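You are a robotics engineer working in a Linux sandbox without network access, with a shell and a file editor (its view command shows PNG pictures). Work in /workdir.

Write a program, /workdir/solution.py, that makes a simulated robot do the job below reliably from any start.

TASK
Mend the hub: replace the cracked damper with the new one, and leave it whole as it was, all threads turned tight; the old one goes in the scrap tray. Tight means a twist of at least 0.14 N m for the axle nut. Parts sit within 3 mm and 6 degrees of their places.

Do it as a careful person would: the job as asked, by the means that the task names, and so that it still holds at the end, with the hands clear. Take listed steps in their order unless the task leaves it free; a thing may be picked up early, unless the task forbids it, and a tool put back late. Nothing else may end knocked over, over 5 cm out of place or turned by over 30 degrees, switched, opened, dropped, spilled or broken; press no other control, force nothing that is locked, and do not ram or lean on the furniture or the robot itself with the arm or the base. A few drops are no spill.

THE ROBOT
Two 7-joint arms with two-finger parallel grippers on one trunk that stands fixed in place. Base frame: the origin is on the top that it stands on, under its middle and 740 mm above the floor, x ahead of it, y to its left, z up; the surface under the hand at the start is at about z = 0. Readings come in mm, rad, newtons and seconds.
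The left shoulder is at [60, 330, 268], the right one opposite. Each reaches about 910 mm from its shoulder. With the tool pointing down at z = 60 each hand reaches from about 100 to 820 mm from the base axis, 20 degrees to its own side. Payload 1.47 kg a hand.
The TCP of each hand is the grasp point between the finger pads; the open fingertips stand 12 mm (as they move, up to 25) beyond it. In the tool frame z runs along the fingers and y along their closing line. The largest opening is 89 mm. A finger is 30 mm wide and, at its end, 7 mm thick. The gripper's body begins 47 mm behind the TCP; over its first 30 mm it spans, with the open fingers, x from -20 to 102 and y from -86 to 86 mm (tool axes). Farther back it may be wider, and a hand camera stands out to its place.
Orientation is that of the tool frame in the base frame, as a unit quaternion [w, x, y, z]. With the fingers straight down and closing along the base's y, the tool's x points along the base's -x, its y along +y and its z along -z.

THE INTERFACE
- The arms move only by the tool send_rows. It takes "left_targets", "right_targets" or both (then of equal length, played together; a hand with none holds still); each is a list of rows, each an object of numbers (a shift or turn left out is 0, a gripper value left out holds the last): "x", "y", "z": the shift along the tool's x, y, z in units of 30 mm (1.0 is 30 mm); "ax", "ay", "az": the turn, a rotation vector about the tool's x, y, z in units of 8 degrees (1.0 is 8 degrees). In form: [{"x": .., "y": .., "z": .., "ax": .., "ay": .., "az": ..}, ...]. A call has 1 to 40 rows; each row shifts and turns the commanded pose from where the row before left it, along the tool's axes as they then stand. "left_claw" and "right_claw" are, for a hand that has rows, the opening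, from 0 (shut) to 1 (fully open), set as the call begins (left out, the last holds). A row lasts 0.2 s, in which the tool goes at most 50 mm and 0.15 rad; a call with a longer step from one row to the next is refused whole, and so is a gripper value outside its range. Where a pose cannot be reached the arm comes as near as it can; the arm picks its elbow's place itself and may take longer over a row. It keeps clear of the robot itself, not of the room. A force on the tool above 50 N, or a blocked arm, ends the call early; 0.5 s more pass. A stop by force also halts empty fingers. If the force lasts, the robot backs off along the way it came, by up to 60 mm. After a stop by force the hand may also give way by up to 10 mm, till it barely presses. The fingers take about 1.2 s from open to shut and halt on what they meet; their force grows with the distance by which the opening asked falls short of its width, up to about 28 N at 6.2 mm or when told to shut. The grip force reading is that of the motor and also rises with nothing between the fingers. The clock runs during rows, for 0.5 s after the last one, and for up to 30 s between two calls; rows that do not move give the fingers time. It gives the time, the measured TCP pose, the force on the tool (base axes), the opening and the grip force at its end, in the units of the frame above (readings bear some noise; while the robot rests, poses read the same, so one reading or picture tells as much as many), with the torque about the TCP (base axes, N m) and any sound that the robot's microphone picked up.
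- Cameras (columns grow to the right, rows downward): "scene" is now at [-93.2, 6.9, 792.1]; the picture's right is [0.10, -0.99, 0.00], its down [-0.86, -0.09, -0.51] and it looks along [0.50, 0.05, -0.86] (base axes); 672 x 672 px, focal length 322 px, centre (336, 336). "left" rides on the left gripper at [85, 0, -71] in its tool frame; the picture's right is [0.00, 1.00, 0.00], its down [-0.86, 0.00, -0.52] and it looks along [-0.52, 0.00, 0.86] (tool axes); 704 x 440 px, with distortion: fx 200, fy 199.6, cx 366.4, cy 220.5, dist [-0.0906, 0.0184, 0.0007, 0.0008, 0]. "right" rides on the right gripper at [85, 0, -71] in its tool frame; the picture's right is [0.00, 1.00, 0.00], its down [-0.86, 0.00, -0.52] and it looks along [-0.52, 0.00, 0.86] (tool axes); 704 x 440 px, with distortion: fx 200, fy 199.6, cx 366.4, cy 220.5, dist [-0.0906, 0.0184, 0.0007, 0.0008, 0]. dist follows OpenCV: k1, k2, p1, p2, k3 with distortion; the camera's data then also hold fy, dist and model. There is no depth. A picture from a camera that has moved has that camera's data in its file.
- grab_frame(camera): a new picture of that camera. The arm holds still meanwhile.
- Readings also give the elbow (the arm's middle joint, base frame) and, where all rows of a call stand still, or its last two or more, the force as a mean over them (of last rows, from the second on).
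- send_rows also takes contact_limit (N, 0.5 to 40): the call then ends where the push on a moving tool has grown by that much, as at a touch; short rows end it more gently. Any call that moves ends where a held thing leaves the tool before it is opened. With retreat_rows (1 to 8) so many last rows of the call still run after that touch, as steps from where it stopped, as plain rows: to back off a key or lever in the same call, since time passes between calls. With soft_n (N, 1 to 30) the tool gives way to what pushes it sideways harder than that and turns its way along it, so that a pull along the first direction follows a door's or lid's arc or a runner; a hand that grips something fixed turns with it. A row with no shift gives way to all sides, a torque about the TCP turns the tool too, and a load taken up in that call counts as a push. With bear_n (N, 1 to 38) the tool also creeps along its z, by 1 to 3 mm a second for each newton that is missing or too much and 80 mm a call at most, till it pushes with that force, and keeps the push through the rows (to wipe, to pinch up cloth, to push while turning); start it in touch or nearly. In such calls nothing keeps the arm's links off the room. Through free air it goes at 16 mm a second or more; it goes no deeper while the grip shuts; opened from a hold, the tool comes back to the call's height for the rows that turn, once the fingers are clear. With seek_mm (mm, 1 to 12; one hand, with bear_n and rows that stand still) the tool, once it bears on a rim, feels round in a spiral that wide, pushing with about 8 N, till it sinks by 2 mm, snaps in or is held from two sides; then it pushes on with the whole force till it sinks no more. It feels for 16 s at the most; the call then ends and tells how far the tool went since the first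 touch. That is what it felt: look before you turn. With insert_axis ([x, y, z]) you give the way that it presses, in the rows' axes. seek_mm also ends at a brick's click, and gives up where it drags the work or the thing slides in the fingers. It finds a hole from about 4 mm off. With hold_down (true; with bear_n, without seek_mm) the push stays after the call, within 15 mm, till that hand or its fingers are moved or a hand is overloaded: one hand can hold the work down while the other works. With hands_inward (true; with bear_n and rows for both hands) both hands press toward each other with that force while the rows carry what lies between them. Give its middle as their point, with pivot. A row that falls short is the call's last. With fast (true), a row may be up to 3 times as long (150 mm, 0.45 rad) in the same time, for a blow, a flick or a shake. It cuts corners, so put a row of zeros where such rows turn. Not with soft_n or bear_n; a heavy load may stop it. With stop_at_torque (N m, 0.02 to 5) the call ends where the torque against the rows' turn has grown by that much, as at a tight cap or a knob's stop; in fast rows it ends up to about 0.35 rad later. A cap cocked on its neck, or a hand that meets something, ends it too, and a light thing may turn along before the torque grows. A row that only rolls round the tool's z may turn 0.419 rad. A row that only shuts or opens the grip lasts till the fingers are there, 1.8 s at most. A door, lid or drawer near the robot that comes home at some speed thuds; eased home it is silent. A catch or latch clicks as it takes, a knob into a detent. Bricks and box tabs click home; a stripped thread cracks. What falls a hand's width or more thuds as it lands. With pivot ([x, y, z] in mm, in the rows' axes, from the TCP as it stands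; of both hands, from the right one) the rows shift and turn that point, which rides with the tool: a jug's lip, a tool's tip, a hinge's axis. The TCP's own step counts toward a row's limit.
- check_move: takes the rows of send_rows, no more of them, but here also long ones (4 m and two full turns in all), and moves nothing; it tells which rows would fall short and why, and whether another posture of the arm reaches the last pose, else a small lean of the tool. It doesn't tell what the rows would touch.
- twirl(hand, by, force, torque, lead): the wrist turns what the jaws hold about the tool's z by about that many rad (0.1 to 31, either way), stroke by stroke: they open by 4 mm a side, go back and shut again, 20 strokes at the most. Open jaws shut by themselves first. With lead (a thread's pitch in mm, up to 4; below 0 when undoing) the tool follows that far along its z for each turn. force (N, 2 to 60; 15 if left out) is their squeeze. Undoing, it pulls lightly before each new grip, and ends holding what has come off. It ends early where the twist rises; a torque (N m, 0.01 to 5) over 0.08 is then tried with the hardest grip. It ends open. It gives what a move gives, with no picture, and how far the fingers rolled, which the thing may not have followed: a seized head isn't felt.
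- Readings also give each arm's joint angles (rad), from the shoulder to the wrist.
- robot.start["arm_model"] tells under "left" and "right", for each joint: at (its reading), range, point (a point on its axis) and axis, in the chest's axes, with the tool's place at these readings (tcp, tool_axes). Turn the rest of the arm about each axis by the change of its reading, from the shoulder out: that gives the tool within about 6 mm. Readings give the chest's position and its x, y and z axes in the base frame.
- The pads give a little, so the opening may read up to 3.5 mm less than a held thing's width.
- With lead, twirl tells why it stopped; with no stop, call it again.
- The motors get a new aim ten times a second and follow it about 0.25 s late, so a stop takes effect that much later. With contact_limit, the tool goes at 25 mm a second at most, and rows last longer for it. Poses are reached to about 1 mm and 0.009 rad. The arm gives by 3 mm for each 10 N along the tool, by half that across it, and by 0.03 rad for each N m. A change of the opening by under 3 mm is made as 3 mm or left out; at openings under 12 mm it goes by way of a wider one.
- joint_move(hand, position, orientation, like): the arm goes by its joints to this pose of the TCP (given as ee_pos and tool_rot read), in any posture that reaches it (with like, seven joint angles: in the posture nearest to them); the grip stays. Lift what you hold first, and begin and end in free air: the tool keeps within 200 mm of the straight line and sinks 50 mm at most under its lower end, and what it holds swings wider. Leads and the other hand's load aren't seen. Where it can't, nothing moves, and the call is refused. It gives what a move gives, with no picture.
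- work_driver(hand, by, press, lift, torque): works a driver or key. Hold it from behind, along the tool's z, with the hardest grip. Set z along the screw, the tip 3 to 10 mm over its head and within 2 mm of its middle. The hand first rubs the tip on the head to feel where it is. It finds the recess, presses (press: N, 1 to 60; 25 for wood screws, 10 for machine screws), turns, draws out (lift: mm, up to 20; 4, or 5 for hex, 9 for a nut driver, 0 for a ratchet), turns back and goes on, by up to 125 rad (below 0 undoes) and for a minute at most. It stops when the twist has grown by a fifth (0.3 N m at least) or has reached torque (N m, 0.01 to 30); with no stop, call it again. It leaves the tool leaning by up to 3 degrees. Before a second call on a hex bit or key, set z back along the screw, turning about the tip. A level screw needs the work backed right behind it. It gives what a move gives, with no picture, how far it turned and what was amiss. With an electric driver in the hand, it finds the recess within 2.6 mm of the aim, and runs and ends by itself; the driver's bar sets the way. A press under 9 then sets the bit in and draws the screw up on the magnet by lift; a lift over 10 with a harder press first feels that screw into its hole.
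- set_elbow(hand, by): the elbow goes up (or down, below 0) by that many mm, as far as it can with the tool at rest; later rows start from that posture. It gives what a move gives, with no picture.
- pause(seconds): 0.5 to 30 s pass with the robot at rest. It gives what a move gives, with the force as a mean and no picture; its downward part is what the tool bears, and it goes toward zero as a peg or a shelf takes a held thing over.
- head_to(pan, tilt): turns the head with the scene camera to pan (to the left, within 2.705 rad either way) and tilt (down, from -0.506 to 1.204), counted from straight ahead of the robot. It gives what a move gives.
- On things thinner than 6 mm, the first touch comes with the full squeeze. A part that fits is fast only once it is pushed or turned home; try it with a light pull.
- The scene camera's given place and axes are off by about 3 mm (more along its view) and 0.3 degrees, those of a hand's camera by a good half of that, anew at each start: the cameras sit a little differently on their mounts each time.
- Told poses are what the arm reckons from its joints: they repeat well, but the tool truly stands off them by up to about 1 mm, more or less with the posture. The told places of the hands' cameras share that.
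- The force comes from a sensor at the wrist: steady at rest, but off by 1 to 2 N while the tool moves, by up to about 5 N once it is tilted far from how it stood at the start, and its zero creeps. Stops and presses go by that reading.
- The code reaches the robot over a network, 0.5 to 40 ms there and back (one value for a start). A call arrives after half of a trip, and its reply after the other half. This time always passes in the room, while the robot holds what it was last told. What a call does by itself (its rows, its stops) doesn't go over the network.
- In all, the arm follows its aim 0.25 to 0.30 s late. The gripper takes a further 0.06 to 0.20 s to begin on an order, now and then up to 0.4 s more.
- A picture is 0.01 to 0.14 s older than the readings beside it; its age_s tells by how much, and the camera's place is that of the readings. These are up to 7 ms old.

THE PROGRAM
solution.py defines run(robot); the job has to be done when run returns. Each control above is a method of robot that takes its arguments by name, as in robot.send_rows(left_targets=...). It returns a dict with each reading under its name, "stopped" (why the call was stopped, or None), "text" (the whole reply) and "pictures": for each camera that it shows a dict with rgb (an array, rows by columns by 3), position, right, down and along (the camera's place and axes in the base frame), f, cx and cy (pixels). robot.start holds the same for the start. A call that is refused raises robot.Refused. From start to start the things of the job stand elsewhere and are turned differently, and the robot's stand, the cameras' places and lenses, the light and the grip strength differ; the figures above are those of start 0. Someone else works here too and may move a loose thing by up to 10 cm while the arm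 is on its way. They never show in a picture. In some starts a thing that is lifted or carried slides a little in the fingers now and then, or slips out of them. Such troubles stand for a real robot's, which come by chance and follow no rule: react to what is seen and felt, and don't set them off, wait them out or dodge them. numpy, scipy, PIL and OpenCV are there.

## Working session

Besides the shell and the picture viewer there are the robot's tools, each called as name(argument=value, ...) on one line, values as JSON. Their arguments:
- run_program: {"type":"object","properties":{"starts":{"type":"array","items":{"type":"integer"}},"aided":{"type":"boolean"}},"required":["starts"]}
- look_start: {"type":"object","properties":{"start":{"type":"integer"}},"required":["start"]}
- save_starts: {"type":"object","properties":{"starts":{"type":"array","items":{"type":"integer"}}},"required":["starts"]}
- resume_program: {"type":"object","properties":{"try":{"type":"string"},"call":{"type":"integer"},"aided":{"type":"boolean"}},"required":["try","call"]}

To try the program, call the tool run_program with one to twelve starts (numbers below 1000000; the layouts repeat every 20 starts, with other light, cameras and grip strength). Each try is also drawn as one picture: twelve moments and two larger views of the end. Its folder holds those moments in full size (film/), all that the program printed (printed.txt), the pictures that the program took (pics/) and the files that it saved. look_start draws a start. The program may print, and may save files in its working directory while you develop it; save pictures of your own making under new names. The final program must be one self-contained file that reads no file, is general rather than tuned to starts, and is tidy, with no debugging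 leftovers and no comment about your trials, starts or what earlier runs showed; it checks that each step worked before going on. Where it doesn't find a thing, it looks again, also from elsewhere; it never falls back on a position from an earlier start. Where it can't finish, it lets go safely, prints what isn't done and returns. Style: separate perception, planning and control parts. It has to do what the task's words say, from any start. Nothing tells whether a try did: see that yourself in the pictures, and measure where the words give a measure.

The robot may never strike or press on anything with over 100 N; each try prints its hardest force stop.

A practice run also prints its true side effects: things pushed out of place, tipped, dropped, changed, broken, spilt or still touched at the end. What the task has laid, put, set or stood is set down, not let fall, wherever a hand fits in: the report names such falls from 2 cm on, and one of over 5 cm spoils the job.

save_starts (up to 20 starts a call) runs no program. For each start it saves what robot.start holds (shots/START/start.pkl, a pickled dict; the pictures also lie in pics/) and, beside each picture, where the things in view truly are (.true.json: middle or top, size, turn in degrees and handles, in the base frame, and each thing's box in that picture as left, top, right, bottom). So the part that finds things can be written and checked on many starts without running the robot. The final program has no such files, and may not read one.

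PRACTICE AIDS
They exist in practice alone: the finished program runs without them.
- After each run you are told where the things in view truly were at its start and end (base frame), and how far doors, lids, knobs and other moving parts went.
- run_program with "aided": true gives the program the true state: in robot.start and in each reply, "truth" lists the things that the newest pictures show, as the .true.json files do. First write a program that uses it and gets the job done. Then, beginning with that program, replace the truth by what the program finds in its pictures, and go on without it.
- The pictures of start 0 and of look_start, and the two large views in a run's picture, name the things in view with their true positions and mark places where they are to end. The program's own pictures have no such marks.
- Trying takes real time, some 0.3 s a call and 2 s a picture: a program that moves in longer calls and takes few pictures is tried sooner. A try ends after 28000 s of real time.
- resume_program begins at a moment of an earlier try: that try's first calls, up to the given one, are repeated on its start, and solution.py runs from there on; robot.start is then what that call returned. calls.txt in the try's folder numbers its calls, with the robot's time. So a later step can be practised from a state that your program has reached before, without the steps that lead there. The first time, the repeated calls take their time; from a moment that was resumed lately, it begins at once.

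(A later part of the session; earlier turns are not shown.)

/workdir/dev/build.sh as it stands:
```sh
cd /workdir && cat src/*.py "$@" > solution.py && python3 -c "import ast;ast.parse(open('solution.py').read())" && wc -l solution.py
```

```bash
cd /workdir; cat src/30_vision.py
```

```text
# ======================================================================================
# Perception
# ======================================================================================

GOOD_MATCH, FAIR_MATCH = 0.42, 0.3


def edge_tensor(image):
    """For each pixel the edge energy, and its two parts by doubled direction."""
    across, down = (cv2.Scharr(image, -1, dx, 1 - dx) / 32 for dx in (1, 0))
    xx, yy, xy = (across * across).sum(2), (down * down).sum(2), (across * down).sum(2)
    return np.dstack([xx + yy, xx - yy, 2 * xy])


class View:
    """A picture with its camera, and the edge strength in it by direction."""

    def __init__(self, picture, bias=np.eye(4), mount=np.eye(4), screens=(), cast=(0.0, 0.0)):
        self.rgb = np.asarray(picture["rgb"])[:, :, :3].astype(np.float32)
        left, _, right = np.linalg.svd(np.column_stack([picture[k] for k in ("right", "down", "along")]))
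        self.told = shift(*picture["position"])
        self.told[:3, :3] = left @ right
        self.pose = bias @ self.told @ mount
        self.focal = np.array([picture["f"], picture.get("fy", picture["f"])], float)
        self.middle = np.array([picture["cx"], picture["cy"]], float) - 0.5
        self.distortion = np.array(picture.get("dist", np.zeros(5)), float)
        self.screens, self.cast = list(screens), cast
        self.tone = cv2.GaussianBlur(np.sqrt(self.rgb + 4.0), (0, 0), 0.7)
        self.tensor = edge_tensor(self.tone)
        self.grain = float(np.median(self.tensor[..., 0]))
        self.open = np.pad(np.ones(np.subtract(self.rgb.shape[:2], 6), np.float32), 3)

    @property
    def eye(self):
        return self.pose[:3, 3]

    def project(self, points, pose=None):
        pose = self.pose if pose is None else pose
        seen = (np.asarray(points, float) - pose[:3, 3]) @ pose[:3, :3]
        depth = np.maximum(seen[..., 2], 1e-3)
        x, y = np.clip(seen[..., 0] / depth, -4, 4), np.clip(seen[..., 1] / depth, -4, 4)
        k1, k2, p1, p2, k3 = self.distortion
        r2 = x * x + y * y
        gain = 1 + r2 * (k1 + r2 * (k2 + r2 * k3))
        bent = np.stack([x * gain + 2 * p1 * x * y + p2 * (r2 + 2 * x * x),
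                         y * gain + p1 * (r2 + 2 * y * y) + 2 * p2 * x * y], axis=-1)
        return bent * self.focal + self.middle

    def inside(self, pixels, border=3):
        height, width = self.rgb.shape[:2]
        return ((pixels > border) & (pixels < (width - 1 - border, height - 1 - border))).all(axis=-1)

    def outline(self, shape, pose, screens=()):
        """The visible edge points of a shape (own frame), their pixels and their normals in the picture."""
        points, tangents = shape.edges(pose, self.eye, [*self.screens, *screens])
        pixels = self.project(apply(pose, points))
        along = self.project(apply(pose, points + 0.2 * tangents)) - pixels
        length = np.linalg.norm(along, axis=1)
        keep = self.inside(pixels) & (length > 0.3 * np.median(length) if len(length) else True)
        normals = along[keep, ::-1] * (1, -1) / length[keep, None]
        return points[keep], pixels[keep], normals

    def without(self, things):
        """A copy in which the edges of known things are blanked out."""
        view, drawn = copy(self), np.zeros_like(self.open)
        for shape, pose in things:
            others = [thing for thing in things if thing[1] is not pose]
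            _, pixels, normals = self.outline(shape, pose, others)
            for a, b in zip(*(np.round(pixels + step * normals[:, ::-1] * (1, -1)).astype(int).tolist() for step in (-1.5, 1.5))):
                cv2.line(drawn, a, b, 1.0, 2)
        view.open = self.open * (1 - drawn)
        view.tensor = self.tensor * view.open[..., None]
        return view


def sample(image, pixels):
    """Bilinear samples of an image at a rows x columns x 2 array of pixels."""
    pixels = pixels.astype(np.float32)
    return cv2.remap(image, pixels[..., 0], pixels[..., 1], cv2.INTER_LINEAR)


def agreement(view, pixels, normals):
    """From -1 to 1: how clearly an edge with the given normal runs through each pixel."""
    total, even, odd = np.moveaxis(sample(view.tensor, pixels), -1, 0)
    nx, ny = normals[..., 0], normals[..., 1]
    return (even * (nx * nx - ny * ny) + odd * 2 * nx * ny) / (total + 4 * view.grain + 0.01)


def match(view, shape, pose, screens=()):
    """How well a shape at a pose explains the picture's edges; less where little of it is in view."""
    _, pixels, normals = view.outline(shape, pose, screens)
    if len(pixels) < 15:
        return 0.0
    share = len(pixels) / len(shape.edges(pose, view.eye)[0])
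    return float(agreement(view, pixels[None], normals).mean()) * min(1.0, math.sqrt(share / 0.4))


def nearest_edges(view, pixels, normals, reach):
    """For each pixel the distance along its normal to the likeliest edge, and a weight for it."""
    steps = np.linspace(-reach - 1, reach + 1, 41)
    line = pixels[:, None] + normals[:, None] * steps[None, :, None]
    total, even, odd = np.moveaxis(sample(view.tensor, line), -1, 0)
    nx, ny = normals[:, :1], normals[:, 1:]
    strength = np.sqrt(np.maximum(total + even * (nx * nx - ny * ny) + odd * 2 * nx * ny, 0) / 2)
    peak = np.zeros_like(strength)
    peak[:, 1:-1] = (strength[:, 1:-1] >= strength[:, :-2]) & (strength[:, 1:-1] > strength[:, 2:])
    merit = peak * np.maximum(agreement(view, line, normals[:, None]), 0) * np.sqrt(strength)
    best = (merit * np.exp(-(steps / reach) ** 2)).argmax(axis=1)
    crest = np.maximum(strength - 0.6 * strength[np.arange(len(best)), best, None], 0)
    crest *= np.abs(steps - steps[best, None]) < 1.3
    distance = (crest * steps).sum(1) / (crest.sum(1) + 1e-9)
    found = pixels + normals * distance[:, None]
    weight = np.maximum(agreement(view, found[None], normals)[0], 0) * (merit.max(axis=1) > 0)
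    return distance, weight


def refine(scene, spread, reaches=(4.0, 3.0, 2.0, 1.5, 1.5), start=0.0):
    """Fit numbers, each expected within its spread of 0, so that the scene's edges meet the pictures'.

    scene(numbers) lists (view, camera pose, shape, shape pose, screens). Returns the numbers.
    """
    spread = np.asarray(spread, float)
    numbers = np.zeros(len(spread)) + start
    for reach in reaches:
        ties = []
        for view, camera, shape, pose, screens in scene(numbers):
            view.pose = camera
            points, pixels, normals = view.outline(shape, pose, screens)
            distance, weight = nearest_edges(view, pixels, normals, reach) if len(points) else (np.zeros(0),) * 2
            ties.append((points, normals, (pixels * normals).sum(1) + distance, weight))

        def misses(trial):
            return np.concatenate([(view.project(apply(pose, points), camera) * normals).sum(1) - goal
                                   for (view, camera, _, pose, _), (points, normals, goal, _)
                                   in zip(scene(trial), ties)])

        trust = np.concatenate([tie[3] for tie in ties])
        miss = misses(numbers)
        slopes = np.column_stack([(misses(numbers + 0.01 * unit) - miss) / 0.01 for unit in np.eye(len(spread))])
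        step = np.zeros(len(spread))
        for _ in range(4):
            weight = trust / (1 + ((miss + slopes @ step) / (0.35 * reach)) ** 2)
            step = -np.linalg.solve(slopes.T @ (slopes * weight[:, None]) + np.diag(spread ** -2.0),
                                    slopes.T @ (miss * weight) + numbers / spread ** 2)
        numbers = numbers + step
    return numbers


def fit(views, shape, pose, screens=(), spread=(4, 4, 0.3, 0.01, 0.01, 6), **options):
    """The pose near the given one that suits the views best. spread: how far it may shift and turn, in base axes."""
    cameras = [view.pose for view in views]

    def moved(step):
        return shift(*pose[:3, 3]) @ small_move(step) @ shift(*-pose[:3, 3]) @ pose

    return moved(refine(lambda step: [(view, camera, shape, moved(step), screens)
                                      for view, camera in zip(views, cameras)], spread, **options))


class Overhead:
    """A picture redrawn as seen from straight above, on a level square round a point."""

    def __init__(self, view, middle, half, size, detail):
        self.eye, self.middle = view.eye, middle
        self.cell = max(0.9 * np.linalg.norm(view.eye - middle) / view.focal[0], size / detail)
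        self.rim = math.ceil(1.7 * size / self.cell)
        self.span = self.rim + math.ceil(half / self.cell)
        steps = np.arange(-self.span, self.span + 1) * self.cell
        pixels = view.project(middle + block(steps, steps, [0]).reshape(len(steps), -1, 3).swapaxes(0, 1))
        tensor = edge_tensor(sample(view.tone, pixels))
        slopes = tensor[..., 1:] / (tensor[..., :1] + 6 * view.grain + 0.02) * sample(view.open, pixels)[..., None]
        self.planes = cv2.split(cv2.GaussianBlur(slopes.astype(np.float32), (0, 0), 0.8))

    def cells(self, points):
        """Where points show, counted from the middle."""
        sight = points - self.eye
        return (self.eye[:2] + sight[..., :2] * (self.middle[2] - self.eye[2]) / sight[..., 2:] - self.middle[:2]) / self.cell

    def scores(self, shape, pose):
        """How well the shape's outline suits the picture when it is slid to each cell."""
        points, tangents = shape.edges(pose, self.eye)
        places = self.cells(apply(pose, points))
        along = self.cells(apply(pose, points + 0.2 * tangents)) - places
        doubled, length = 2 * np.arctan2(along[:, 0], -along[:, 1]), np.linalg.norm(along, axis=1)
        column, row = np.clip(np.round(places).astype(int).T + self.rim, 0, 2 * self.rim)
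        kernels = np.zeros((2, 2 * self.rim + 1, 2 * self.rim + 1), np.float32)
        for kernel, weights in zip(kernels, (np.cos(doubled), np.sin(doubled))):
            np.add.at(kernel, (row, column), weights * length / length.sum())
        return sum(cv2.filter2D(plane, -1, kernel) for plane, kernel in zip(self.planes, kernels))


def sightings(views, shape, poses, half, rise, detail):
    """Scores and poses where the views show a shape in one of the poses, shifted by up to half across and rise up."""
    seen = apply(poses[0], shape.edges(poses[0], views[0].eye)[0])
    middle = np.r_[np.mean([apply(pose, shape.corners.mean(axis=0)) for pose in poses], axis=0)[:2], np.median(seen[:, 2])]
    size = np.linalg.norm(seen - middle, axis=1).max()
    plans = [Overhead(view, middle, half + rise, size, detail) for view in views]
    cell = min(plan.cell for plan in plans)
    across, up = (np.arange(-round(far / step), round(far / step) + 1) * step for far, step in ((half, cell), (rise, 2 * cell)))
    shifts = block(across, across, up).reshape(len(across), -1, 3)
    lookups = [plan.cells(middle + shifts) + plan.span for plan in plans]
    scores = np.array([np.mean([sample(plan.scores(shape, pose), lookup) for plan, lookup in zip(plans, lookups)], axis=0)
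                       for pose in poses])
    best = scores.max(axis=0)
    return [(best[row, column], shift(*shifts[row, column]) @ poses[scores[:, row, column].argmax()])
            for row, column in np.argwhere((best >= maximum_filter(best, (7, 7 * len(up)))) & (best > 0.12))]


def likeliest(found, count):
    return [pose for _, pose in sorted(found, key=lambda entry: -entry[0])[:count]]


def guesses(view, shape, poses, half, detail=35):
    """Sightings within half of the given poses. Wide fields are cut into tiles, as the slant of view changes."""
    tiles = math.ceil(half / (45 if detail > 20 else 60))
    offsets = (2 * np.arange(tiles) + 1 - tiles) * half / tiles
    return [entry for offset in block(offsets, offsets, [0]) if view.inside(view.project(poses[0][:3, 3] + offset), -20)
            for entry in sightings([view], shape, [shift(*offset) @ pose for pose in poses], half / tiles, 0, detail)]


def possible(view, part, found, things, count):
    """The likeliest of some sightings, well apart, that have the part's colour and are neither in known things nor behind them."""
    poses = []
    for pose in likeliest(found, 400):
        if (len(poses) < count and all(np.linalg.norm(part.middle(pose) - part.middle(other)) > 8 for other in poses)
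                and len(view.outline(part.shape, pose, things)[0]) > 0.35 * len(part.shape.edges(pose, view.eye)[0]) > 0
                and not clashes(part, pose, things) and has_colour(view, part, pose, things)):
            poses.append(pose)
    return poses


def colours_on(view, shape, pose, screens):
    points = shape.drawn_in(view.outline(shape, pose, screens)[0])
    return sample(view.rgb, view.project(apply(pose, points))[None])[0]


def tint(view, shape, pose, screens=()):
    """The logarithms of red over green and of green over blue on a thing, less the camera's cast."""
    colours = np.log(colours_on(view, shape, pose, screens) + 3.0)
    return np.median(colours[:, :2] - colours[:, 1:], axis=0) - view.cast


def has_colour(view, part, pose, screens=()):
    """Whether the thing at a pose has the part's colour. Brass may be bleached by glare."""
    red, yellow = tint(view, part.shape, pose, screens)
    glare = (colours_on(view, part.shape, pose, screens).max(axis=1) > 225).mean() > 0.25
    return {"red": red > 0.45, "brass": yellow - red > (-0.02 if glare else 0.16), "tan": 0.14 < red + yellow < 0.65,
            "black": red + yellow < 0.14, "steel": red + yellow < 0.4}[part.colour]


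def contrast(view, part, pose):
    """From 0 to 0.4: how much a part at this pose would stand out in colour from most of what is round it."""
    pixels = view.project(apply(pose, part.shape.corners))
    oval = ring(1, 0, 16)[:, :2] @ np.linalg.cholesky(np.cov(pixels.T) + np.eye(2) / 10).T
    colours = np.log(sample(view.rgb, pixels.mean(axis=0) + np.multiply.outer((0.3, 0.7, 2.1), oval)) + 6.0)
    steps = colours[2] - np.median(colours[:2], axis=(0, 1))
    return min(np.percentile(np.linalg.norm(1.4 * steps - 1.2 * steps.mean(axis=1, keepdims=True), axis=1), 25), 0.4)


def merit(views, part, pose, screens):
    """How well views bear out a part at a pose; 0 if what lies there has another colour."""
    scores = [match(view, part.shape, pose, screens) for view in views]
    best = views[np.argmax(scores)]
    return float(np.mean(scores)) if max(scores) > 0 and has_colour(best, part, pose, screens) else 0.0


def best_of(views, part, poses, screens, least):
    """Of some poses the one that the views bear out best, or None if they bear out none."""
    score, pose = max([(merit(views, part, pose, screens), pose) for pose in poses], key=lambda entry: entry[0], default=(0, None))
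    return pose if score > least else None


def clashes(part, pose, things):
    """Whether a part at this pose would stick in the bench or in the things on it."""
    points = apply(pose, part.shape.drawn_in(part.shape.points[::4]))
    inside = [shape.holds(apply(inverse(place), points), 2.0) for shape, place in things]
    return np.any([points[:, 2] < -2, *inside], axis=0).mean() > 0.2


def looks(part, pose, step):
    """A pose turned about the vertical in steps, through all the different looks that this gives the part."""
    period = part.period if abs(pose[2, 2]) > 0.99 else 360
    middle = shift(*part.middle(pose))
    return [middle @ turn("z", angle) @ inverse(middle) @ pose for angle in np.arange(0, period, step)] if period else [pose]


def sought(part):
    """The shape to slide over a picture: of the carrier only its round boss."""
    return BOSS if part is CARRIER else part.shape


def settle(views, part, seed, screens, **options):
    """A part's pose, fitted from a sighting."""
    if part is CARRIER:
        boss = fit(views, BOSS, seed, screens, **options)
        seed = max((boss @ turn("z", angle) for angle in np.arange(-45, 45, 1.5)),
                   key=lambda pose: sum(match(view, CARRIER.shape, pose, screens) for view in views))
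    return fit(views, part.shape, seed, screens, **options)


def find(view, part, centre, half, screens=(), count=4):
    """The pose of a part that lies like centre and within half of it, or None if the view shows none."""
    found = guesses(view, sought(part), looks(part, centre, 90 if part is CARRIER else min(18, 230 / part.radius)), half)
    seeds = [centre, *possible(view, part, found, screens, count)]
    return best_of([view], part, [settle([view], part, seed, screens) for seed in seeds], screens, GOOD_MATCH)


def suspects(view, part, fields, things):
    """Where a view may show a fallen part, the likeliest first. A field is a level pose, its half width and attitudes."""
    view = view.without(things)
    found = [(score + contrast(view, part, pose), pose) for centre, half, attitudes in fields for attitude in attitudes
             for score, pose in guesses(view, sought(part), looks(part, centre @ part.resting(attitude), coarse_step(part)), half, 16)
             if score > 0.22]
    poses = [settle([view], part, seed, things, spread=(4, 4, 2, 4, 4, 6), reaches=(5, 4, 3, 2, 1.5))
             for seed in possible(view, part, found, things, 24)]
    rated = [(merit([view], part, pose, things) + contrast(view, part, pose), pose) for pose in poses]
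    return likeliest([entry for entry in rated if entry[0] > 0.58], len(rated))


def coarse_step(part):
    return 90 if part is CARRIER else min(24, 550 / part.radius)


def locate(views, part, suspect, things):
    """The pose of a part that lies or leans in any way near a suspect, from close views; None if they show none."""
    blanked, middle = [view.without(things) for view in views], part.middle(suspect)

    def rating(pose):
        edges = min(merit(views, part, pose, things), merit(blanked, part, pose, things) + 0.1)
        return edges + min(0.08, 0.4 * np.mean([contrast(view, part, pose) for view in views]))

    def best(attitudes, give, favour):
        found = []
        for attitude in attitudes:
            poses = looks(part, shift(*middle - part.middle(attitude)) @ attitude, coarse_step(part))
            found += sorted(sightings(blanked, sought(part), poses, 25, 20, 16), key=lambda entry: -entry[0])[:1]
        poses = [settle(blanked, part, seed, things, spread=(3, 3, 3, give, give, 6), reaches=(7, 6, 5, 4, 3, 2, 1.5))
                 for seed in likeliest([entry for entry in found if not clashes(part, entry[1], things)], 6)]
        return [(rating(pose) + favour, pose) for pose in poses if not clashes(part, pose, things)]

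    rated = best(part.attitudes, 0.01, 0.03) + best(part.leanings(), 10, 0.0)
    found = likeliest([entry for entry in rated if entry[0] > 0.52], 1)
    if found and part.attitudes[-1] is UPSIDE_DOWN:
        found.append(fit(views, part.shape, found[0] @ shift(z=part.height) @ UPSIDE_DOWN, things, (1, 1, 1, 0.01, 0.01, 1)))
    return best_of(views, part, found, things, 0.0)


def confirm(view, part, seat, screens):
    """The pose of a part that its seat holds in place, or None if the view does not show it there."""
    turns = range(-30, 30, 10) if part is NUT else [0]
    spread = (0.1, 0.1, 0.1, 0.01, 0.01, 6 if part is NUT else 0.3)
    poses = [fit([view], part.shape, seat @ turn("z", angle), screens, spread) for angle in turns]
    return best_of([view], part, poses, screens, FAIR_MATCH)


def calibrate(views, carrier, screens):
    """From views of the sprocket all round: the camera's error on its mount, and the sprocket's pose."""
    def scene(numbers):
        return [(view, shift(*numbers[10 + 3 * i:13 + 3 * i]) @ view.told @ small_move(numbers[:6]),
                 CARRIER.shape, carrier @ upright(*numbers[6:10]), screens) for i, view in enumerate(views)]

    def offset(view):
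        seen = find(view, CARRIER, carrier, 30)
        return np.zeros(3) if seen is None else (carrier - seen + view.pose - view.told)[:3, 3]

    numbers = refine(scene, [2, 2, 2, 0.2, 0.2, 0.2, 5, 5, 0.3, 2] + [0.1] * 3 * len(views), (3, 3, 2, 1.5, 1.5),
                     start=np.concatenate([np.zeros(10), *map(offset, views)]))
    return small_move(numbers[:6]), carrier @ upright(*numbers[6:10])


def held_pose(view, part, tool, held, screens):
    """A part's pose in the tool frame, or None. It may have slid or swung in the fingers, but that needs clear evidence.

    A soft part swings readily.
    """
    shape, expected = part.squeezed or part.shape, tool @ held
    cases = [(abs(angle) / 300, spun(expected, angle), (1, 1, 0.1, 0.1, 0.1, 1.5)) for angle in (0, -4, 4)]
    cases += [(0.06, raised(expected, -slide), (1, 1, 3, 0.2, 0.2, 1.5)) for slide in (-4, 3, 6, 9, 12)]
    cases += [(0.03 if part.squeezed else 0.2, tool @ shift(*held[:3, 3]) @ turn("y", swing) @ shift(*-held[:3, 3]) @ held,
               (1.5, 1.5, 3, 4, 4, 1.5)) for swing in (-24, -12, 0, 12, 24)]
    fits = [(doubt, fit([view], shape, seed, screens, spread)) for doubt, seed, spread in cases]
    pose = likeliest([(match(view, shape, pose, screens) - doubt, pose) for doubt, pose in fits], 1)[0]
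    return inverse(tool) @ pose if match(view, shape, pose, screens) > FAIR_MATCH else None


def hub_pose(view, hub, covered, screens):
    """The hub's pose near the given one, or None. When it is covered, its sprocket stands in for it."""
    shape, height = (CARRIER.shape, CARRIER.seat) if covered else (HUB, 0.0)
    pose = fit([view], shape, raised(hub, height), screens, (3, 3, 0.1, 0.01, 0.01, 2))
    if match(view, shape, pose, screens) < GOOD_MATCH:
        seeds = likeliest(guesses(view, shape, [spun(raised(hub, height), angle) for angle in (0, -3, 3)], 25), 1)
        pose = fit([view], shape, (*seeds, pose)[0], screens, (3, 3, 0.1, 0.01, 0.01, 2))
    if match(view, shape, pose, screens) < GOOD_MATCH:
        return None
    return upright(*pose[:2, 3], 0.0, heading(hub if covered else pose))


def cracked_pocket(view, hub):
    """The pocket (hub frame) whose damper is tan and not black, or None if none stands out."""
    warmth = [tint(view, NEW_DAMPER.shape, hub @ pocket, [(HUB, hub)]).sum() for pocket in POCKETS]
    order = np.argsort(warmth)
    return POCKETS[order[-1]] if warmth[order[-1]] - warmth[order[-2]] > 0.2 else None
```

```bash
cd /workdir; sh dev/build.sh; cat dev/rec.sh; cat dev/drop.py; cat dev/debug.py | head -120
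```

```text
1644 solution.py
grep -E "FORCED|PRINT|locate|suspects" runs/$1/log.txt | grep -v slipped | sed -E "s/PRINT Mishap: /!! /; s/Not done.*//; s/ +/ /g; s/sprocket //; s/axle //; s/(locate|suspects) [a-z ]*([0-9(N])/\1 \2/" | cut -c1-${2:-170}


# ---------------- practice only: let parts fall on purpose, to exercise the recovery
import random as _random
_take0, _send0 = Worker.take, Hand.send
_DROP = {'left': None, 'done': {}}
_CHANCE = globals().get('CHANCE', {'axle nut': .55, 'washer': .5, 'collar': .55, 'sprocket carrier': .35, 'new damper': .8, 'cracked damper': .6})
def _take(self, part, plan):
    if 'rng' not in _DROP: _DROP['rng'] = _random.Random(repr(self.hands[0].mount))
    rng, key = _DROP['rng'], (_S['step'], part.name)
    _DROP['left'] = rng.randint(3, 24) if key not in _DROP['done'] and rng.random() < _CHANCE[part.name] else None
    _DROP['done'][key] = True
    return _take0(self, part, plan)
Worker.take = _take
def _send(self, rows, opening=None, **options):
    if self.load and _DROP['left'] is not None:
        if options: _DROP['left'] = None
        elif _DROP['left'] < len(rows):
            k, _DROP['left'] = _DROP['left'], None
            if k: _send0(self, rows[:k])
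            load, self.load = self.load, None
            _log('FORCED DROP', load.part.name, _ps(self.pose @ load.pose))
            _send0(self, rows[k:k + 2], load.grip.opening); self.aim = self.pose
            raise Slip(load.part, self.pose @ load.pose)
        else: _DROP['left'] -= len(rows)
    return _send0(self, rows, opening, **options)
Hand.send = _send


# ---------------- development logging (not part of the final file)
import pickle as _pickle, builtins as _b, time as _time, traceback as _tb
_LOG = open('log.txt', 'w'); _S = {'n': 0, 'link': None, 'truth': [], 'calls': 0}
_TN = {'axle nut': 'axle nut', 'washer': 'axle washer', 'collar': 'axle collar', 'sprocket carrier': 'sprocket carrier',
       'new damper': 'damper', 'cracked damper': 'cracked damper', 'scrap tray': 'scrap tray'}
def _log(*a):
    c = _S['link'].readings['clock'] if _S['link'] else 0
    _b.print(f'[{c:.0f}]', *a, file=_LOG); _LOG.flush()
def print(*a):
    _b.print(*a); _log('PRINT', *a)
def _ps(p): return 'None' if p is None else f'({p[0,3]:.1f},{p[1,3]:.1f},{p[2,3]:.1f} h{heading(p):.1f} t{min(tilt(p),180-tilt(p)):.1f})'
def _truth(part, near):
    ts = [t for t in _S['truth'] if t['name'] == _TN.get(part.name) and 'centre' in t]
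    if not ts: return ''
    t = min(ts, key=lambda t: np.linalg.norm(np.array(t['centre']) - near[:3, 3]))
    return f"TRUE {t['centre'][0]:.0f},{t['centre'][1]:.0f},{t['foot_top_z'][0]:.0f}/{t['centre'][2]:.0f} h{t['yaw']:.0f} t{t['tilt']}"
_call0 = Link.call
def _call(self, control, **a):
    _S['link'] = self; _S['calls'] += 1; r = _call0(self, control, **a); R = self.readings
    side = a.get('hand') or ('left' if 'left_targets' in a else 'right')
    extra = [l for l in R['text'].split('\n') if not l.startswith(('left_', 'right_', 'chest', 'head', 'clock', 'stopped in row', 'stops so far', 'left joints', 'right joints', 'truth'))]
    q = Rotation.from_quat(np.roll(R[side + '_tool_rot'], -1)).as_matrix(); p = shift(*R[side + '_ee_pos']); p[:3, :3] = q
    _log('   .', control[:5], side[0], len(a.get(side + '_targets', [])), {k: v for k, v in a.items() if 'targets' not in k and k != 'hand'} or '', _ps(p), 'F', R[side + '_contact_force'], 'Tz', R[side + '_torque'][2],
         'w', R[side + '_gripper_width'], 'J', *[round(v, 1) for v in R[side + '_joint angles']], 'ez', round(R[side + '_elbow'][2]), ('STOP ' + r[:90]) if r else '', [e.replace('hand out of reach, approached as far as the arm can', '')[:100] for e in extra] or '')
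    return r
Link.call = _call
def _look(self):
    r = self.link.robot.grab_frame(camera=self.side); pic = r['pictures'][self.side]; _S['n'] += 1; _S['calls'] += 1; _S['truth'] = r.get('truth', [])
    _pickle.dump(dict(picture=pic, bias=self.bias, mount=self.mount, cast=self.cast, width=self.width, tool=self.pose, truth=_S['truth'], side=self.side,
                      load=self.load and (self.load.part.name, self.load.pose)), open(f"v{_S['n']:03d}.pkl", 'wb'))
    _log('look', _S['n'], self.side, _ps(self.pose))
    return View(pic, self.bias, self.mount, [(hand_shape(self.width), self.pose)], self.cast)
Hand.look = _look
_find0 = find
def find(view, part, centre, half, screens=(), *a, **k):
    p = _find0(view, part, centre, half, screens, *a, **k)
    if not (_S.get('quiet') and p is None): _log('find', part.name, 'near', _ps(centre), half, '->', _ps(p), '' if p is None else f'm {match(view, part.shape, p, screens):.2f} tint {tint(view, part.shape, p, screens).round(2)}', _truth(part, centre if p is None else p))
    return p
_conf0 = confirm
def confirm(view, part, seat, screens):
    p = _conf0(view, part, seat, screens)
    _log('confirm', part.name, 'near', _ps(seat), '->', _ps(p), f'm {match(view, part.shape, seat if p is None else p, screens):.2f} tint {tint(view, part.shape, seat if p is None else p, screens).round(2)}', _truth(part, seat))
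    return p
_held0 = held_pose
def held_pose(view, part, tool, held, screens):
    p = _held0(view, part, tool, held, screens); q = None if p is None else tool @ p
    _log('held', part.name, 'exp', _ps(tool @ held), '->', _ps(q), '' if p is None else f'm {match(view, part.shape, q, screens):.2f}', _truth(part, tool @ held))
    return p
_hub0 = hub_pose
def hub_pose(view, hub, covered, screens):
    p = _hub0(view, hub, covered, screens)
    _log('hub', covered, _ps(p), '' if p is None else f'm {match(view, CARRIER.shape if covered else HUB, raised(p, 92 * covered), screens):.2f}',
         [(t['centre'][:2], t['yaw']) for t in _S['truth'] if t['name'] == 'wheel hub' and 'centre' in t])
    return p
_cal0 = calibrate
def calibrate(views, carrier, screens):
    m, p = _cal0(views, carrier, screens)
    _log('calib', m[:3, 3].round(2), np.degrees(cv2.Rodrigues(m[:3, :3])[0].ravel()).round(2), _ps(p), [round(match(v, CARRIER.shape, p, screens), 2) for v in views], _truth(CARRIER, p))
    return m, p
_sus0 = suspects
def suspects(view, part, fields, screens):
    _S['quiet'] = True; t = _time.process_time(); r = _sus0(view, part, fields, screens); _S['quiet'] = False
    _pickle.dump(dict(part=part.name, fields=fields, view=_S['n'], bench=_bench(_S['job'].bench)), open(f"sus{_S['n']:03d}.pkl", 'wb'))
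    _log('suspects', part.name, len(r), [_ps(p) for p in r[:1]], _truth(part, fields[0][0]), f'{_time.process_time() - t:.0f}s'); return r
_loc0 = locate
def locate(views, part, suspect, screens):
    t = _time.process_time(); p = _loc0(views, part, suspect, screens)
    _pickle.dump(dict(part=part.name, suspect=suspect, views=list(range(_S['n'] - len(views) + 1, _S['n'] + 1)), bench=_bench(_S['job'].bench), result=p), open(f"loc{_S['n']:03d}.pkl", 'wb'))
    _log('locate', part.name, 'lead', part.middle(suspect).round(), _ps(p), '' if p is None else f'mid {part.middle(p).round(1)} up {p[2, :3].round(2)} tilt {tilt(p):.0f} m {merit(views, part, p, screens):.2f}', _truth(part, suspect), f'{_time.process_time() - t:.0f}s'); return p
def _bench(b):
    return dict(hub=b.hub, places={p.name: q for p, q in b.places.items()}, full=[i for i, p in enumerate(POCKETS) if any(p is q for q in b.full_pockets)])
_plan0 = plan_carry
def plan_carry(hands, grips, start, goals, obstacles):
    p = _plan0(hands, grips, start, goals, obstacles)
    _log('plan', _ps(start), None if p is None else (p.hand.side, _ps(start @ p.grip.tool), p.grip.width, round(p.cost, 2)))
    return p
_steps0 = Repair.steps
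_PARTS = {p.name: p for p in (NUT, WASHER, COLLAR, CARRIER, NEW_DAMPER, OLD_DAMPER, TRAY, REST)}
def _save(job, k):
    b = job.bench
    if b is None: return
    ix = lambda q: [i for i, p in enumerate(POCKETS) if p is q][0]
    _pickle.dump(dict(step=k, board=b.board, hub=b.hub, places={p.name: q for p, q in b.places.items()}, missing={p.name: q for p, q in b.missing.items()},
                      fallen=[p.name for p in b.disturbed], full=[ix(q) for q in b.full_pockets], pocket=None if job.pocket is None else ix(job.pocket),
                      hands=[(h.bias, h.mount, h.aim, h.cast) for h in job.hands], model=job.hands[0].link.readings['arm_model']), open(f"state{_S['calls']:04d}.pkl", 'wb'))
    _log('saved state at call', _S['calls'], 'step', k)
def _load(job, d):
    b = job.bench = Bench(d['board'], [h.shoulder for h in job.hands]); b.hub = d['hub']
    b.places = {_PARTS[n]: q for n, q in d['places'].items()}; b.missing = {_PARTS[n]: q for n, q in d['missing'].items()}
    b.disturbed = {_PARTS[n] for n in d['fallen']}; b.full_pockets = [POCKETS[i] for i in d['full']]; job.pocket = None if d['pocket'] is None else POCKETS[d['pocket']]
    for h, x in zip(job.hands, d['hands']): h.bias, h.mount, h.aim, h.cast = x
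def _steps(self):
    _S['job'] = self; steps = _steps0(self); first = 0
    if _S.get('state'): _load(self, _S['state']); first = _S['state']['step']
    return [(n, (lambda n=n, f=f, k=k: (_S.update(step=k), _log('=====', n), _save(self, k), f()))) for k, (n, f) in enumerate(steps)][first:]
Repair.steps = _steps
_search0 = Worker.search
def _search(self, part):
    if part in self.bench.disturbed and not any(h.load for h in self.hands): _save(self, _S['step'])
    return _search0(self, part)
Worker.search = _search
_run0 = run
def run(robot):
    t = _time.time()
    if 'RESUME' in globals():
        _S['state'] = _pickle.load(open('/workdir/runs/%s/state%04d.pkl' % RESUME, 'rb')); _S['calls'] = RESUME[1]; robot.start['arm_model'] = _S['state']['model']
    try: _run0(robot)
    except BaseException:
        _log(_tb.format_exc()); raise
    finally: _log('real seconds', round(_time.time() - t))
```

```bash
cd /workdir; for s in 15 44; do echo == $s; sh dev/rec.sh 031_start$s | cut -c1-220 | head -60; done
```

```text
== 15
[258] FORCED DROP nut (305.5,-162.0,210.8 h158.4 t0.3)
[267] suspects 3 ['(375.5,-210.4,27.4 h83.8 t32.0)'] TRUE 376,-212,12/19 h-9 t180 8s
[290] locate nut lead [ 375. -214. 22.] (374.6,-211.9,25.0 h50.4 t0.0) mid [ 374.6 -211.9 18.5] up [-0. -0. -1.] tilt 180 m 0.76 TRUE 376,-212,12/19 h-9 t180 5s
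[341] suspects 3 ['(434.6,-93.0,24.7 h25.3 t4.1)'] TRUE 436,-92,12/19 h0 t180 5s
[360] locate nut lead [434. -93. 18.] (434.8,-92.5,25.2 h1.3 t0.0) mid [434.8 -92.5 18.7] up [-0. -0. -1.] tilt 180 m 0.78 TRUE 436,-92,12/19 h0 t180 4s
[394] suspects 3 ['(432.4,-97.6,24.4 h119.1 t87.4)'] TRUE 431,-90,7/22 h-3 t90 5s
[413] locate nut lead [432. -91. 25.] (431.1,-84.4,21.6 h-3.6 t90.0) mid [430.7 -90.8 21.6] up [0. 1. 0.] tilt 90 m 0.62 TRUE 431,-90,7/22 h-3 t90 3s
[448] suspects 3 ['(438.4,-90.4,28.3 h80.6 t27.6)'] TRUE 435,-93,12/19 h60 t0 10s
[479] locate nut lead [438. -93. 23.] (434.1,-93.0,11.9 h0.1 t0.0) mid [434.1 -93. 18.4] up [ 0. -0. 1.] tilt 0 m 0.73 TRUE 435,-93,12/19 h60 t0 5s
[538] FORCED DROP collar (443.1,-139.7,115.7 h-0.0 t0.1)
[546] suspects 11 ['(445.6,-137.9,11.0 h0.6 t0.9)'] TRUE 447,-137,12/21 h-99 t0 4s
[565] locate collar lead [ 446. -138. 20.] (445.7,-137.3,11.6 h-1.1 t0.0) mid [ 445.7 -137.3 20.6] up [ 0. -0. 1.] tilt 0 m 0.75 TRUE 447,-137,12/21 h-99 t0 2s
[597] FORCED DROP carrier (282.9,-156.2,136.2 h0.0 t0.1)
[604] suspects 2 ['(283.2,-155.8,91.9 h0.3 t0.0)'] TRUE 284,-155,92/119 h-90 t0 9s
[626] locate carrier lead [ 283. -156. 119.] (283.4,-155.5,91.9 h0.2 t0.0) mid [ 283.4 -155.5 119.4] up [-0. -0. 1.] tilt 0 m 0.70 TRUE 284,-155,92/119 h-90 t0 8s
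[710] FORCED DROP cracked damper (376.3,175.7,170.5 h-90.1 t0.1)
[720] suspects 18 ['(417.7,161.1,34.8 h-146.0 t88.6)'] TRUE 411,155,6/38 h7 t74 22s
[755] locate cracked damper lead [412. 150. 35.] (406.7,143.5,35.0 h42.1 t74.3) mid [411.3 154.1 38.2] up [-0.88 -0.4 0.27] tilt 74 m 0.70 TRUE 411,155,6/38 h7 t74 11s
[783] FORCED DROP new damper (256.8,12.6,114.0 h-116.7 t0.1)
[792] suspects 17 ['(282.6,35.1,36.6 h37.3 t2.6)'] TRUE 282,36,12/24 h37 t180 29s
[834] locate new damper lead [282. 36. 25.] (282.2,35.6,35.7 h36.6 t0.0) mid [282.2 35.6 23.7] up [ 0. -0. -1.] tilt 180 m 0.68 TRUE 282,36,12/24 h37 t180 17s
[881] suspects 16 ['(408.0,8.7,34.6 h-54.1 t84.0)'] TRUE 401,-2,12/29 h-1 t90 44s
[929] locate new damper lead [408. -3. 33.] (399.6,9.8,28.8 h-90.0 t90.0) mid [399.6 -2.2 28.8] up [-1. -0. 0.] tilt 90 m 0.65 TRUE 401,-2,12/29 h-1 t90 22s
[990] suspects 14 ['(453.9,151.9,29.7 h2.2 t78.6)'] TRUE 414,12,12/24 h151 t0 41s
[1038] locate new damper lead [442. 152. 32.] None TRUE 414,12,12/24 h151 t0 19s
[1076] locate new damper lead [414. 9. 33.] (414.0,12.1,11.7 h151.3 t0.0) mid [414. 12.1 23.7] up [-0. -0. 1.] tilt 0 m 0.70 TRUE 414,12,12/24 h151 t0 18s
[1178] FORCED DROP washer (332.0,-483.9,85.5 h-29.0 t0.1)
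[1186] suspects 3 ['(336.2,-468.8,22.4 h-65.8 t63.3)'] TRUE 335,-469,11/17 h-158 t15 1s
[1200] locate washer lead [ 337. -470. 23.] (334.7,-469.3,16.2 h96.2 t16.4) mid [ 334.7 -469. 17.4] up [-0.28 0.03 0.96] tilt 16 m 0.95 TRUE 335,-469,11/17 h-158 t15 1s
[1214] !! the fingers did not close well on the washer.
[1225] suspects 3 ['(332.4,-467.9,22.1 h-50.0 t61.5)'] TRUE 332,-469,11/17 h-164 t15 1s
[1240] locate washer lead [ 333. -469. 23.] (331.7,-468.9,16.2 h-0.3 t15.6) mid [ 331.7 -468.5 17.4] up [ 0. -0.27 0.96] tilt 16 m 0.94 TRUE 332,-469,11/17 h-164 t15 1s
[1259] !! the fingers did not close well on the washer.
[1266] suspects 3 ['(336.3,-469.1,17.4 h-46.8 t32.8)'] TRUE 335,-468,12/13 h-163 t0 1s
[1278] locate washer lead [ 337. -470. 18.] (334.2,-467.9,12.3 h0.5 t0.0) mid [ 334.2 -467.9 13.5] up [0. 0. 1.] tilt 0 m 0.91 TRUE 335,-468,12/13 h-163 t0 1s
[1292] suspects 1 ['(335.4,-468.6,17.0 h-71.6 t29.6)'] TRUE 335,-468,12/13 h-163 t0 1s
[1305] locate washer lead [ 336. -469. 18.] (334.2,-467.9,12.3 h1.2 t0.0) mid [ 334.2 -467.9 13.6] up [ 0. -0. 1.] tilt 0 m 0.92 TRUE 335,-468,12/13 h-163 t0 1s
[1319] suspects 2 ['(333.3,-467.6,11.4 h0.1 t2.3)'] TRUE 335,-468,12/13 h-162 t0 1s
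[1331] locate washer lead [ 333. -468. 13.] (334.4,-467.8,12.2 h0.7 t0.0) mid [ 334.4 -467.8 13.5] up [-0. -0. 1.] tilt 0 m 0.91 TRUE 335,-468,12/13 h-162 t0 1s
[1345] suspects 3 ['(333.8,-467.7,11.7 h-0.0 t1.8)'] TRUE 335,-468,12/13 h-162 t0 1s
[1357] locate washer lead [ 334. -468. 13.] (334.3,-468.0,12.5 h-0.7 t0.0) mid [ 334.3 -468. 13.8] up [-0. -0. 1.] tilt 0 m 0.90 TRUE 335,-468,12/13 h-162 t0 1s
[1371] suspects 1 ['(335.2,-468.0,16.8 h-71.2 t30.6)'] TRUE 335,-468,12/13 h-162 t0 1s
[1382] locate washer lead [ 335. -469. 18.] (334.3,-467.9,12.4 h0.2 t0.0) mid [ 334.3 -467.9 13.6] up [ 0. -0. 1.] tilt 0 m 0.91 TRUE 335,-468,12/13 h-162 t0 1s
[1396] suspects 3 ['(335.7,-468.4,17.1 h-70.9 t29.8)'] TRUE 335,-468,12/13 h-162 t0 1s
[1408] locate washer lead [ 336. -469. 18.] (334.3,-467.8,12.6 h-0.2 t0.0) mid [ 334.3 -467.8 13.8] up [ 0. -0. 1.] tilt 0 m 0.90 TRUE 335,-468,12/13 h-162 t0 1s
[1421] suspects 4 ['(335.4,-468.2,16.8 h-71.6 t30.4)'] TRUE 335,-468,12/13 h-162 t0 1s
[1433] locate washer lead [ 336. -469. 18.] (334.4,-467.9,12.5 h-0.7 t0.0) mid [ 334.4 -467.9 13.7] up [ 0. -0. 1.] tilt 0 m 0.92 TRUE 335,-468,12/13 h-162 t0 1s
[1446] suspects 4 ['(333.6,-467.6,11.6 h-0.1 t2.3)'] TRUE 335,-468,12/13 h-162 t0 1s
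[1458] locate washer lead [ 334. -468. 13.] (334.3,-467.9,12.1 h0.3 t0.0) mid [ 334.3 -467.9 13.4] up [-0. -0. 1.] tilt 0 m 0.90 TRUE 335,-468,12/13 h-162 t0 1s
[1468] !! the washer does not stay in its place.
[1477] suspects 5 ['(333.6,-467.8,11.5 h-0.1 t1.6)'] TRUE 335,-468,12/13 h-162 t0 1s
[1489] locate washer lead [ 334. -468. 13.] (334.4,-467.9,12.1 h0.2 t0.0) mid [ 334.4 -467.9 13.3] up [-0. -0. 1.] tilt 0 m 0.91 TRUE 335,-468,12/13 h-162 t0 1s
[1502] suspects 5 ['(333.7,-467.9,11.5 h-0.0 t1.5)'] TRUE 335,-468,12/13 h-162 t0 1s
[1515] locate washer lead [ 334. -468. 13.] (334.6,-467.9,12.3 h-0.4 t0.0) mid [ 334.6 -467.9 13.6] up [-0. -0. 1.] tilt 0 m 0.90 TRUE 335,-468,12/13 h-162 t0 1s
[1530] suspects 5 ['(333.7,-467.6,11.5 h0.0 t1.3)'] TRUE 335,-468,12/13 h-162 t0 1s
[1542] locate washer lead [ 334. -468. 13.] (334.4,-468.0,12.3 h0.1 t0.0) mid [ 334.4 -468. 13.6] up [-0. -0. 1.] tilt 0 m 0.91 TRUE 335,-468,12/13 h-162 t0 1s
[1556] suspects 3 ['(335.6,-468.3,16.7 h-72.1 t30.2)'] TRUE 335,-468,12/13 h-162 t0 1s
[1569] locate washer lead [ 336. -469. 18.] (334.5,-467.9,12.2 h0.0 t0.0) mid [ 334.5 -467.9 13.4] up [-0. -0. 1.] tilt 0 m 0.92 TRUE 335,-468,12/13 h-162 t0 1s
[1583] suspects 3 ['(335.3,-468.0,16.6 h-71.9 t30.8)'] TRUE 335,-468,12/13 h-162 t0 1s
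[1596] locate washer lead [ 336. -469. 18.] (334.4,-467.9,12.4 h-0.2 t0.0) mid [ 334.4 -467.9 13.7] up [ 0. -0. 1.] tilt 0 m 0.91 TRUE 335,-468,12/13 h-162 t0 1s
== 44
[253] FORCED DROP nut (304.2,-223.1,202.9 h63.8 t0.5)
[272] suspects 1 ['(550.7,-396.8,24.9 h1.3 t89.9)'] TRUE 540,-166,-5/10 h-164 t90 10s
[284] suspects 6 ['(541.2,-180.5,22.7 h-161.1 t85.7)'] TRUE 540,-166,-5/10 h-164 t90 11s
[311] locate nut lead [ 539. -174. 23.] (542.6,-173.5,8.1 h-163.7 t90.0) mid [ 540.8 -167.3 8.1] up [-0. 1. 0.] tilt 90 m 0.61 TRUE 540,-166,-5/10 h-164 t90 5s
[348] suspects 14 ['(386.9,-332.3,29.1 h35.1 t27.8)'] TRUE 380,-332,12/19 h-150 t0 8s
[372] locate nut lead [ 384. -334. 23.] None TRUE 340,-384,12/19 h-137 t0 3s
[381] suspects 8 ['(345.3,-385.0,27.8 h11.5 t29.1)'] TRUE 340,-384,12/19 h-137 t0 6s
[401] locate nut lead [ 342. -386. 22.] (340.7,-384.1,11.6 h44.0 t0.0) mid [ 340.7 -384.1 18.1] up [-0. -0. 1.] tilt 0 m 0.67 TRUE 340,-384,12/19 h-137 t0 4s
[433] FORCED DROP washer (235.0,-205.1,203.3 h0.0 t0.5)
[446] suspects 3 ['(157.8,-333.4,24.1 h69.8 t59.5)'] TRUE 229,-273,130/132 h16 t180 1s
[461] locate washer lead [ 241. -266. 143.] (229.4,-273.3,130.6 h-0.1 t0.0) mid [ 229.4 -273.3 131.9] up [ 0. -0. 1.] tilt 0 m 0.87 TRUE 229,-273,130/132 h16 t180 1s
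[485] suspects 3 ['(177.2,-322.9,19.2 h71.1 t30.0)'] TRUE 235,-273,130/132 h22 t180 2s
[494] locate washer lead [ 177. -322. 20.] None TRUE 235,-273,130/132 h22 t180 1s
[509] locate washer lead [ 244. -267. 143.] (235.4,-272.9,130.2 h0.0 t0.0) mid [ 235.4 -272.9 131.5] up [ 0. -0. 1.] tilt 0 m 0.90 TRUE 235,-273,130/132 h22 t180 1s
[521] !! the fingers did not close well on the washer.
[533] suspects 5 ['(203.8,-322.4,19.4 h71.2 t30.6)'] TRUE 253,-273,130/132 h24 t180 2s
[543] locate washer lead [ 204. -322. 20.] None TRUE 253,-273,130/132 h24 t180 1s
[560] locate washer lead [ 395. -248. 15.] (396.4,-248.9,9.8 h0.1 t0.0) mid [ 396.4 -248.9 11. ] up [0. 0. 1.] tilt 0 m 0.45 TRUE 253,-273,130/132 h24 t180 1s
[560] !! there is no room to take the washer.
[575] suspects 0 [] TRUE 253,-273,130/132 h24 t180 2s
[578] suspects 2 ['(399.5,-250.9,12.7 h-0.0 t0.7)'] TRUE 253,-273,130/132 h24 t180 2s
[598] locate washer lead [ 400. -251. 14.] (396.3,-248.7,10.0 h0.8 t0.0) mid [ 396.3 -248.7 11.2] up [0. 0. 1.] tilt 0 m 0.48 TRUE 253,-273,130/132 h24 t180 1s
[598] !! there is no room to take the washer.
[615] suspects 1 ['(404.0,-245.8,19.0 h-119.3 t27.7)'] TRUE 253,-273,130/132 h24 t180 1s
[633] locate washer lead [ 404. -246. 20.] (396.9,-249.7,9.3 h-0.0 t0.0) mid [ 396.9 -249.7 10.6] up [0. 0. 1.] tilt 0 m 0.55 TRUE 253,-273,130/132 h24 t180 1s
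[633] !! there is no room to take the washer.
[649] suspects 0 [] TRUE 253,-273,130/132 h24 t180 2s
[653] suspects 0 [] TRUE 253,-273,130/132 h24 t180 2s
[657] suspects 1 ['(272.0,-256.0,142.7 h-132.5 t53.7)'] TRUE 253,-273,130/132 h24 t180 1s
[675] locate washer lead [ 271. -257. 143.] (254.0,-273.0,130.6 h-0.6 t0.0) mid [ 254. -273. 131.8] up [0. 0. 1.] tilt 0 m 0.87 TRUE 253,-273,130/132 h24 t180 1s
[699] suspects 3 ['(281.5,-394.7,16.8 h-48.3 t34.9)'] TRUE 280,-394,12/13 h-154 t0 2s
[713] locate washer lead [ 282. -395. 18.] (280.6,-393.5,12.2 h-0.4 t0.0) mid [ 280.6 -393.5 13.5] up [0. 0. 1.] tilt 0 m 0.92 TRUE 280,-394,12/13 h-154 t0 1s
[738] suspects 3 ['(282.3,-386.4,13.4 h-0.2 t3.3)'] TRUE 281,-386,12/13 h-151 t0 2s
[753] locate washer lead [ 282. -386. 15.] (281.9,-386.4,12.4 h0.5 t0.0) mid [ 281.9 -386.4 13.6] up [0. 0. 1.] tilt 0 m 0.92 TRUE 281,-386,12/13 h-151 t0 1s
[766] !! the fingers did not close well on the washer.
[777] suspects 3 ['(284.6,-393.6,17.6 h-2.5 t32.0)'] TRUE 283,-393,12/13 h-158 t0 2s
[791] locate washer lead [ 285. -394. 19.] (283.5,-392.7,12.6 h-0.2 t0.0) mid [ 283.5 -392.7 13.9] up [0. 0. 1.] tilt 0 m 0.92 TRUE 283,-393,12/13 h-158 t0 1s
[804] !! the fingers did not close well on the washer.
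[804] PRINT Stopped: too many mishaps. 
```

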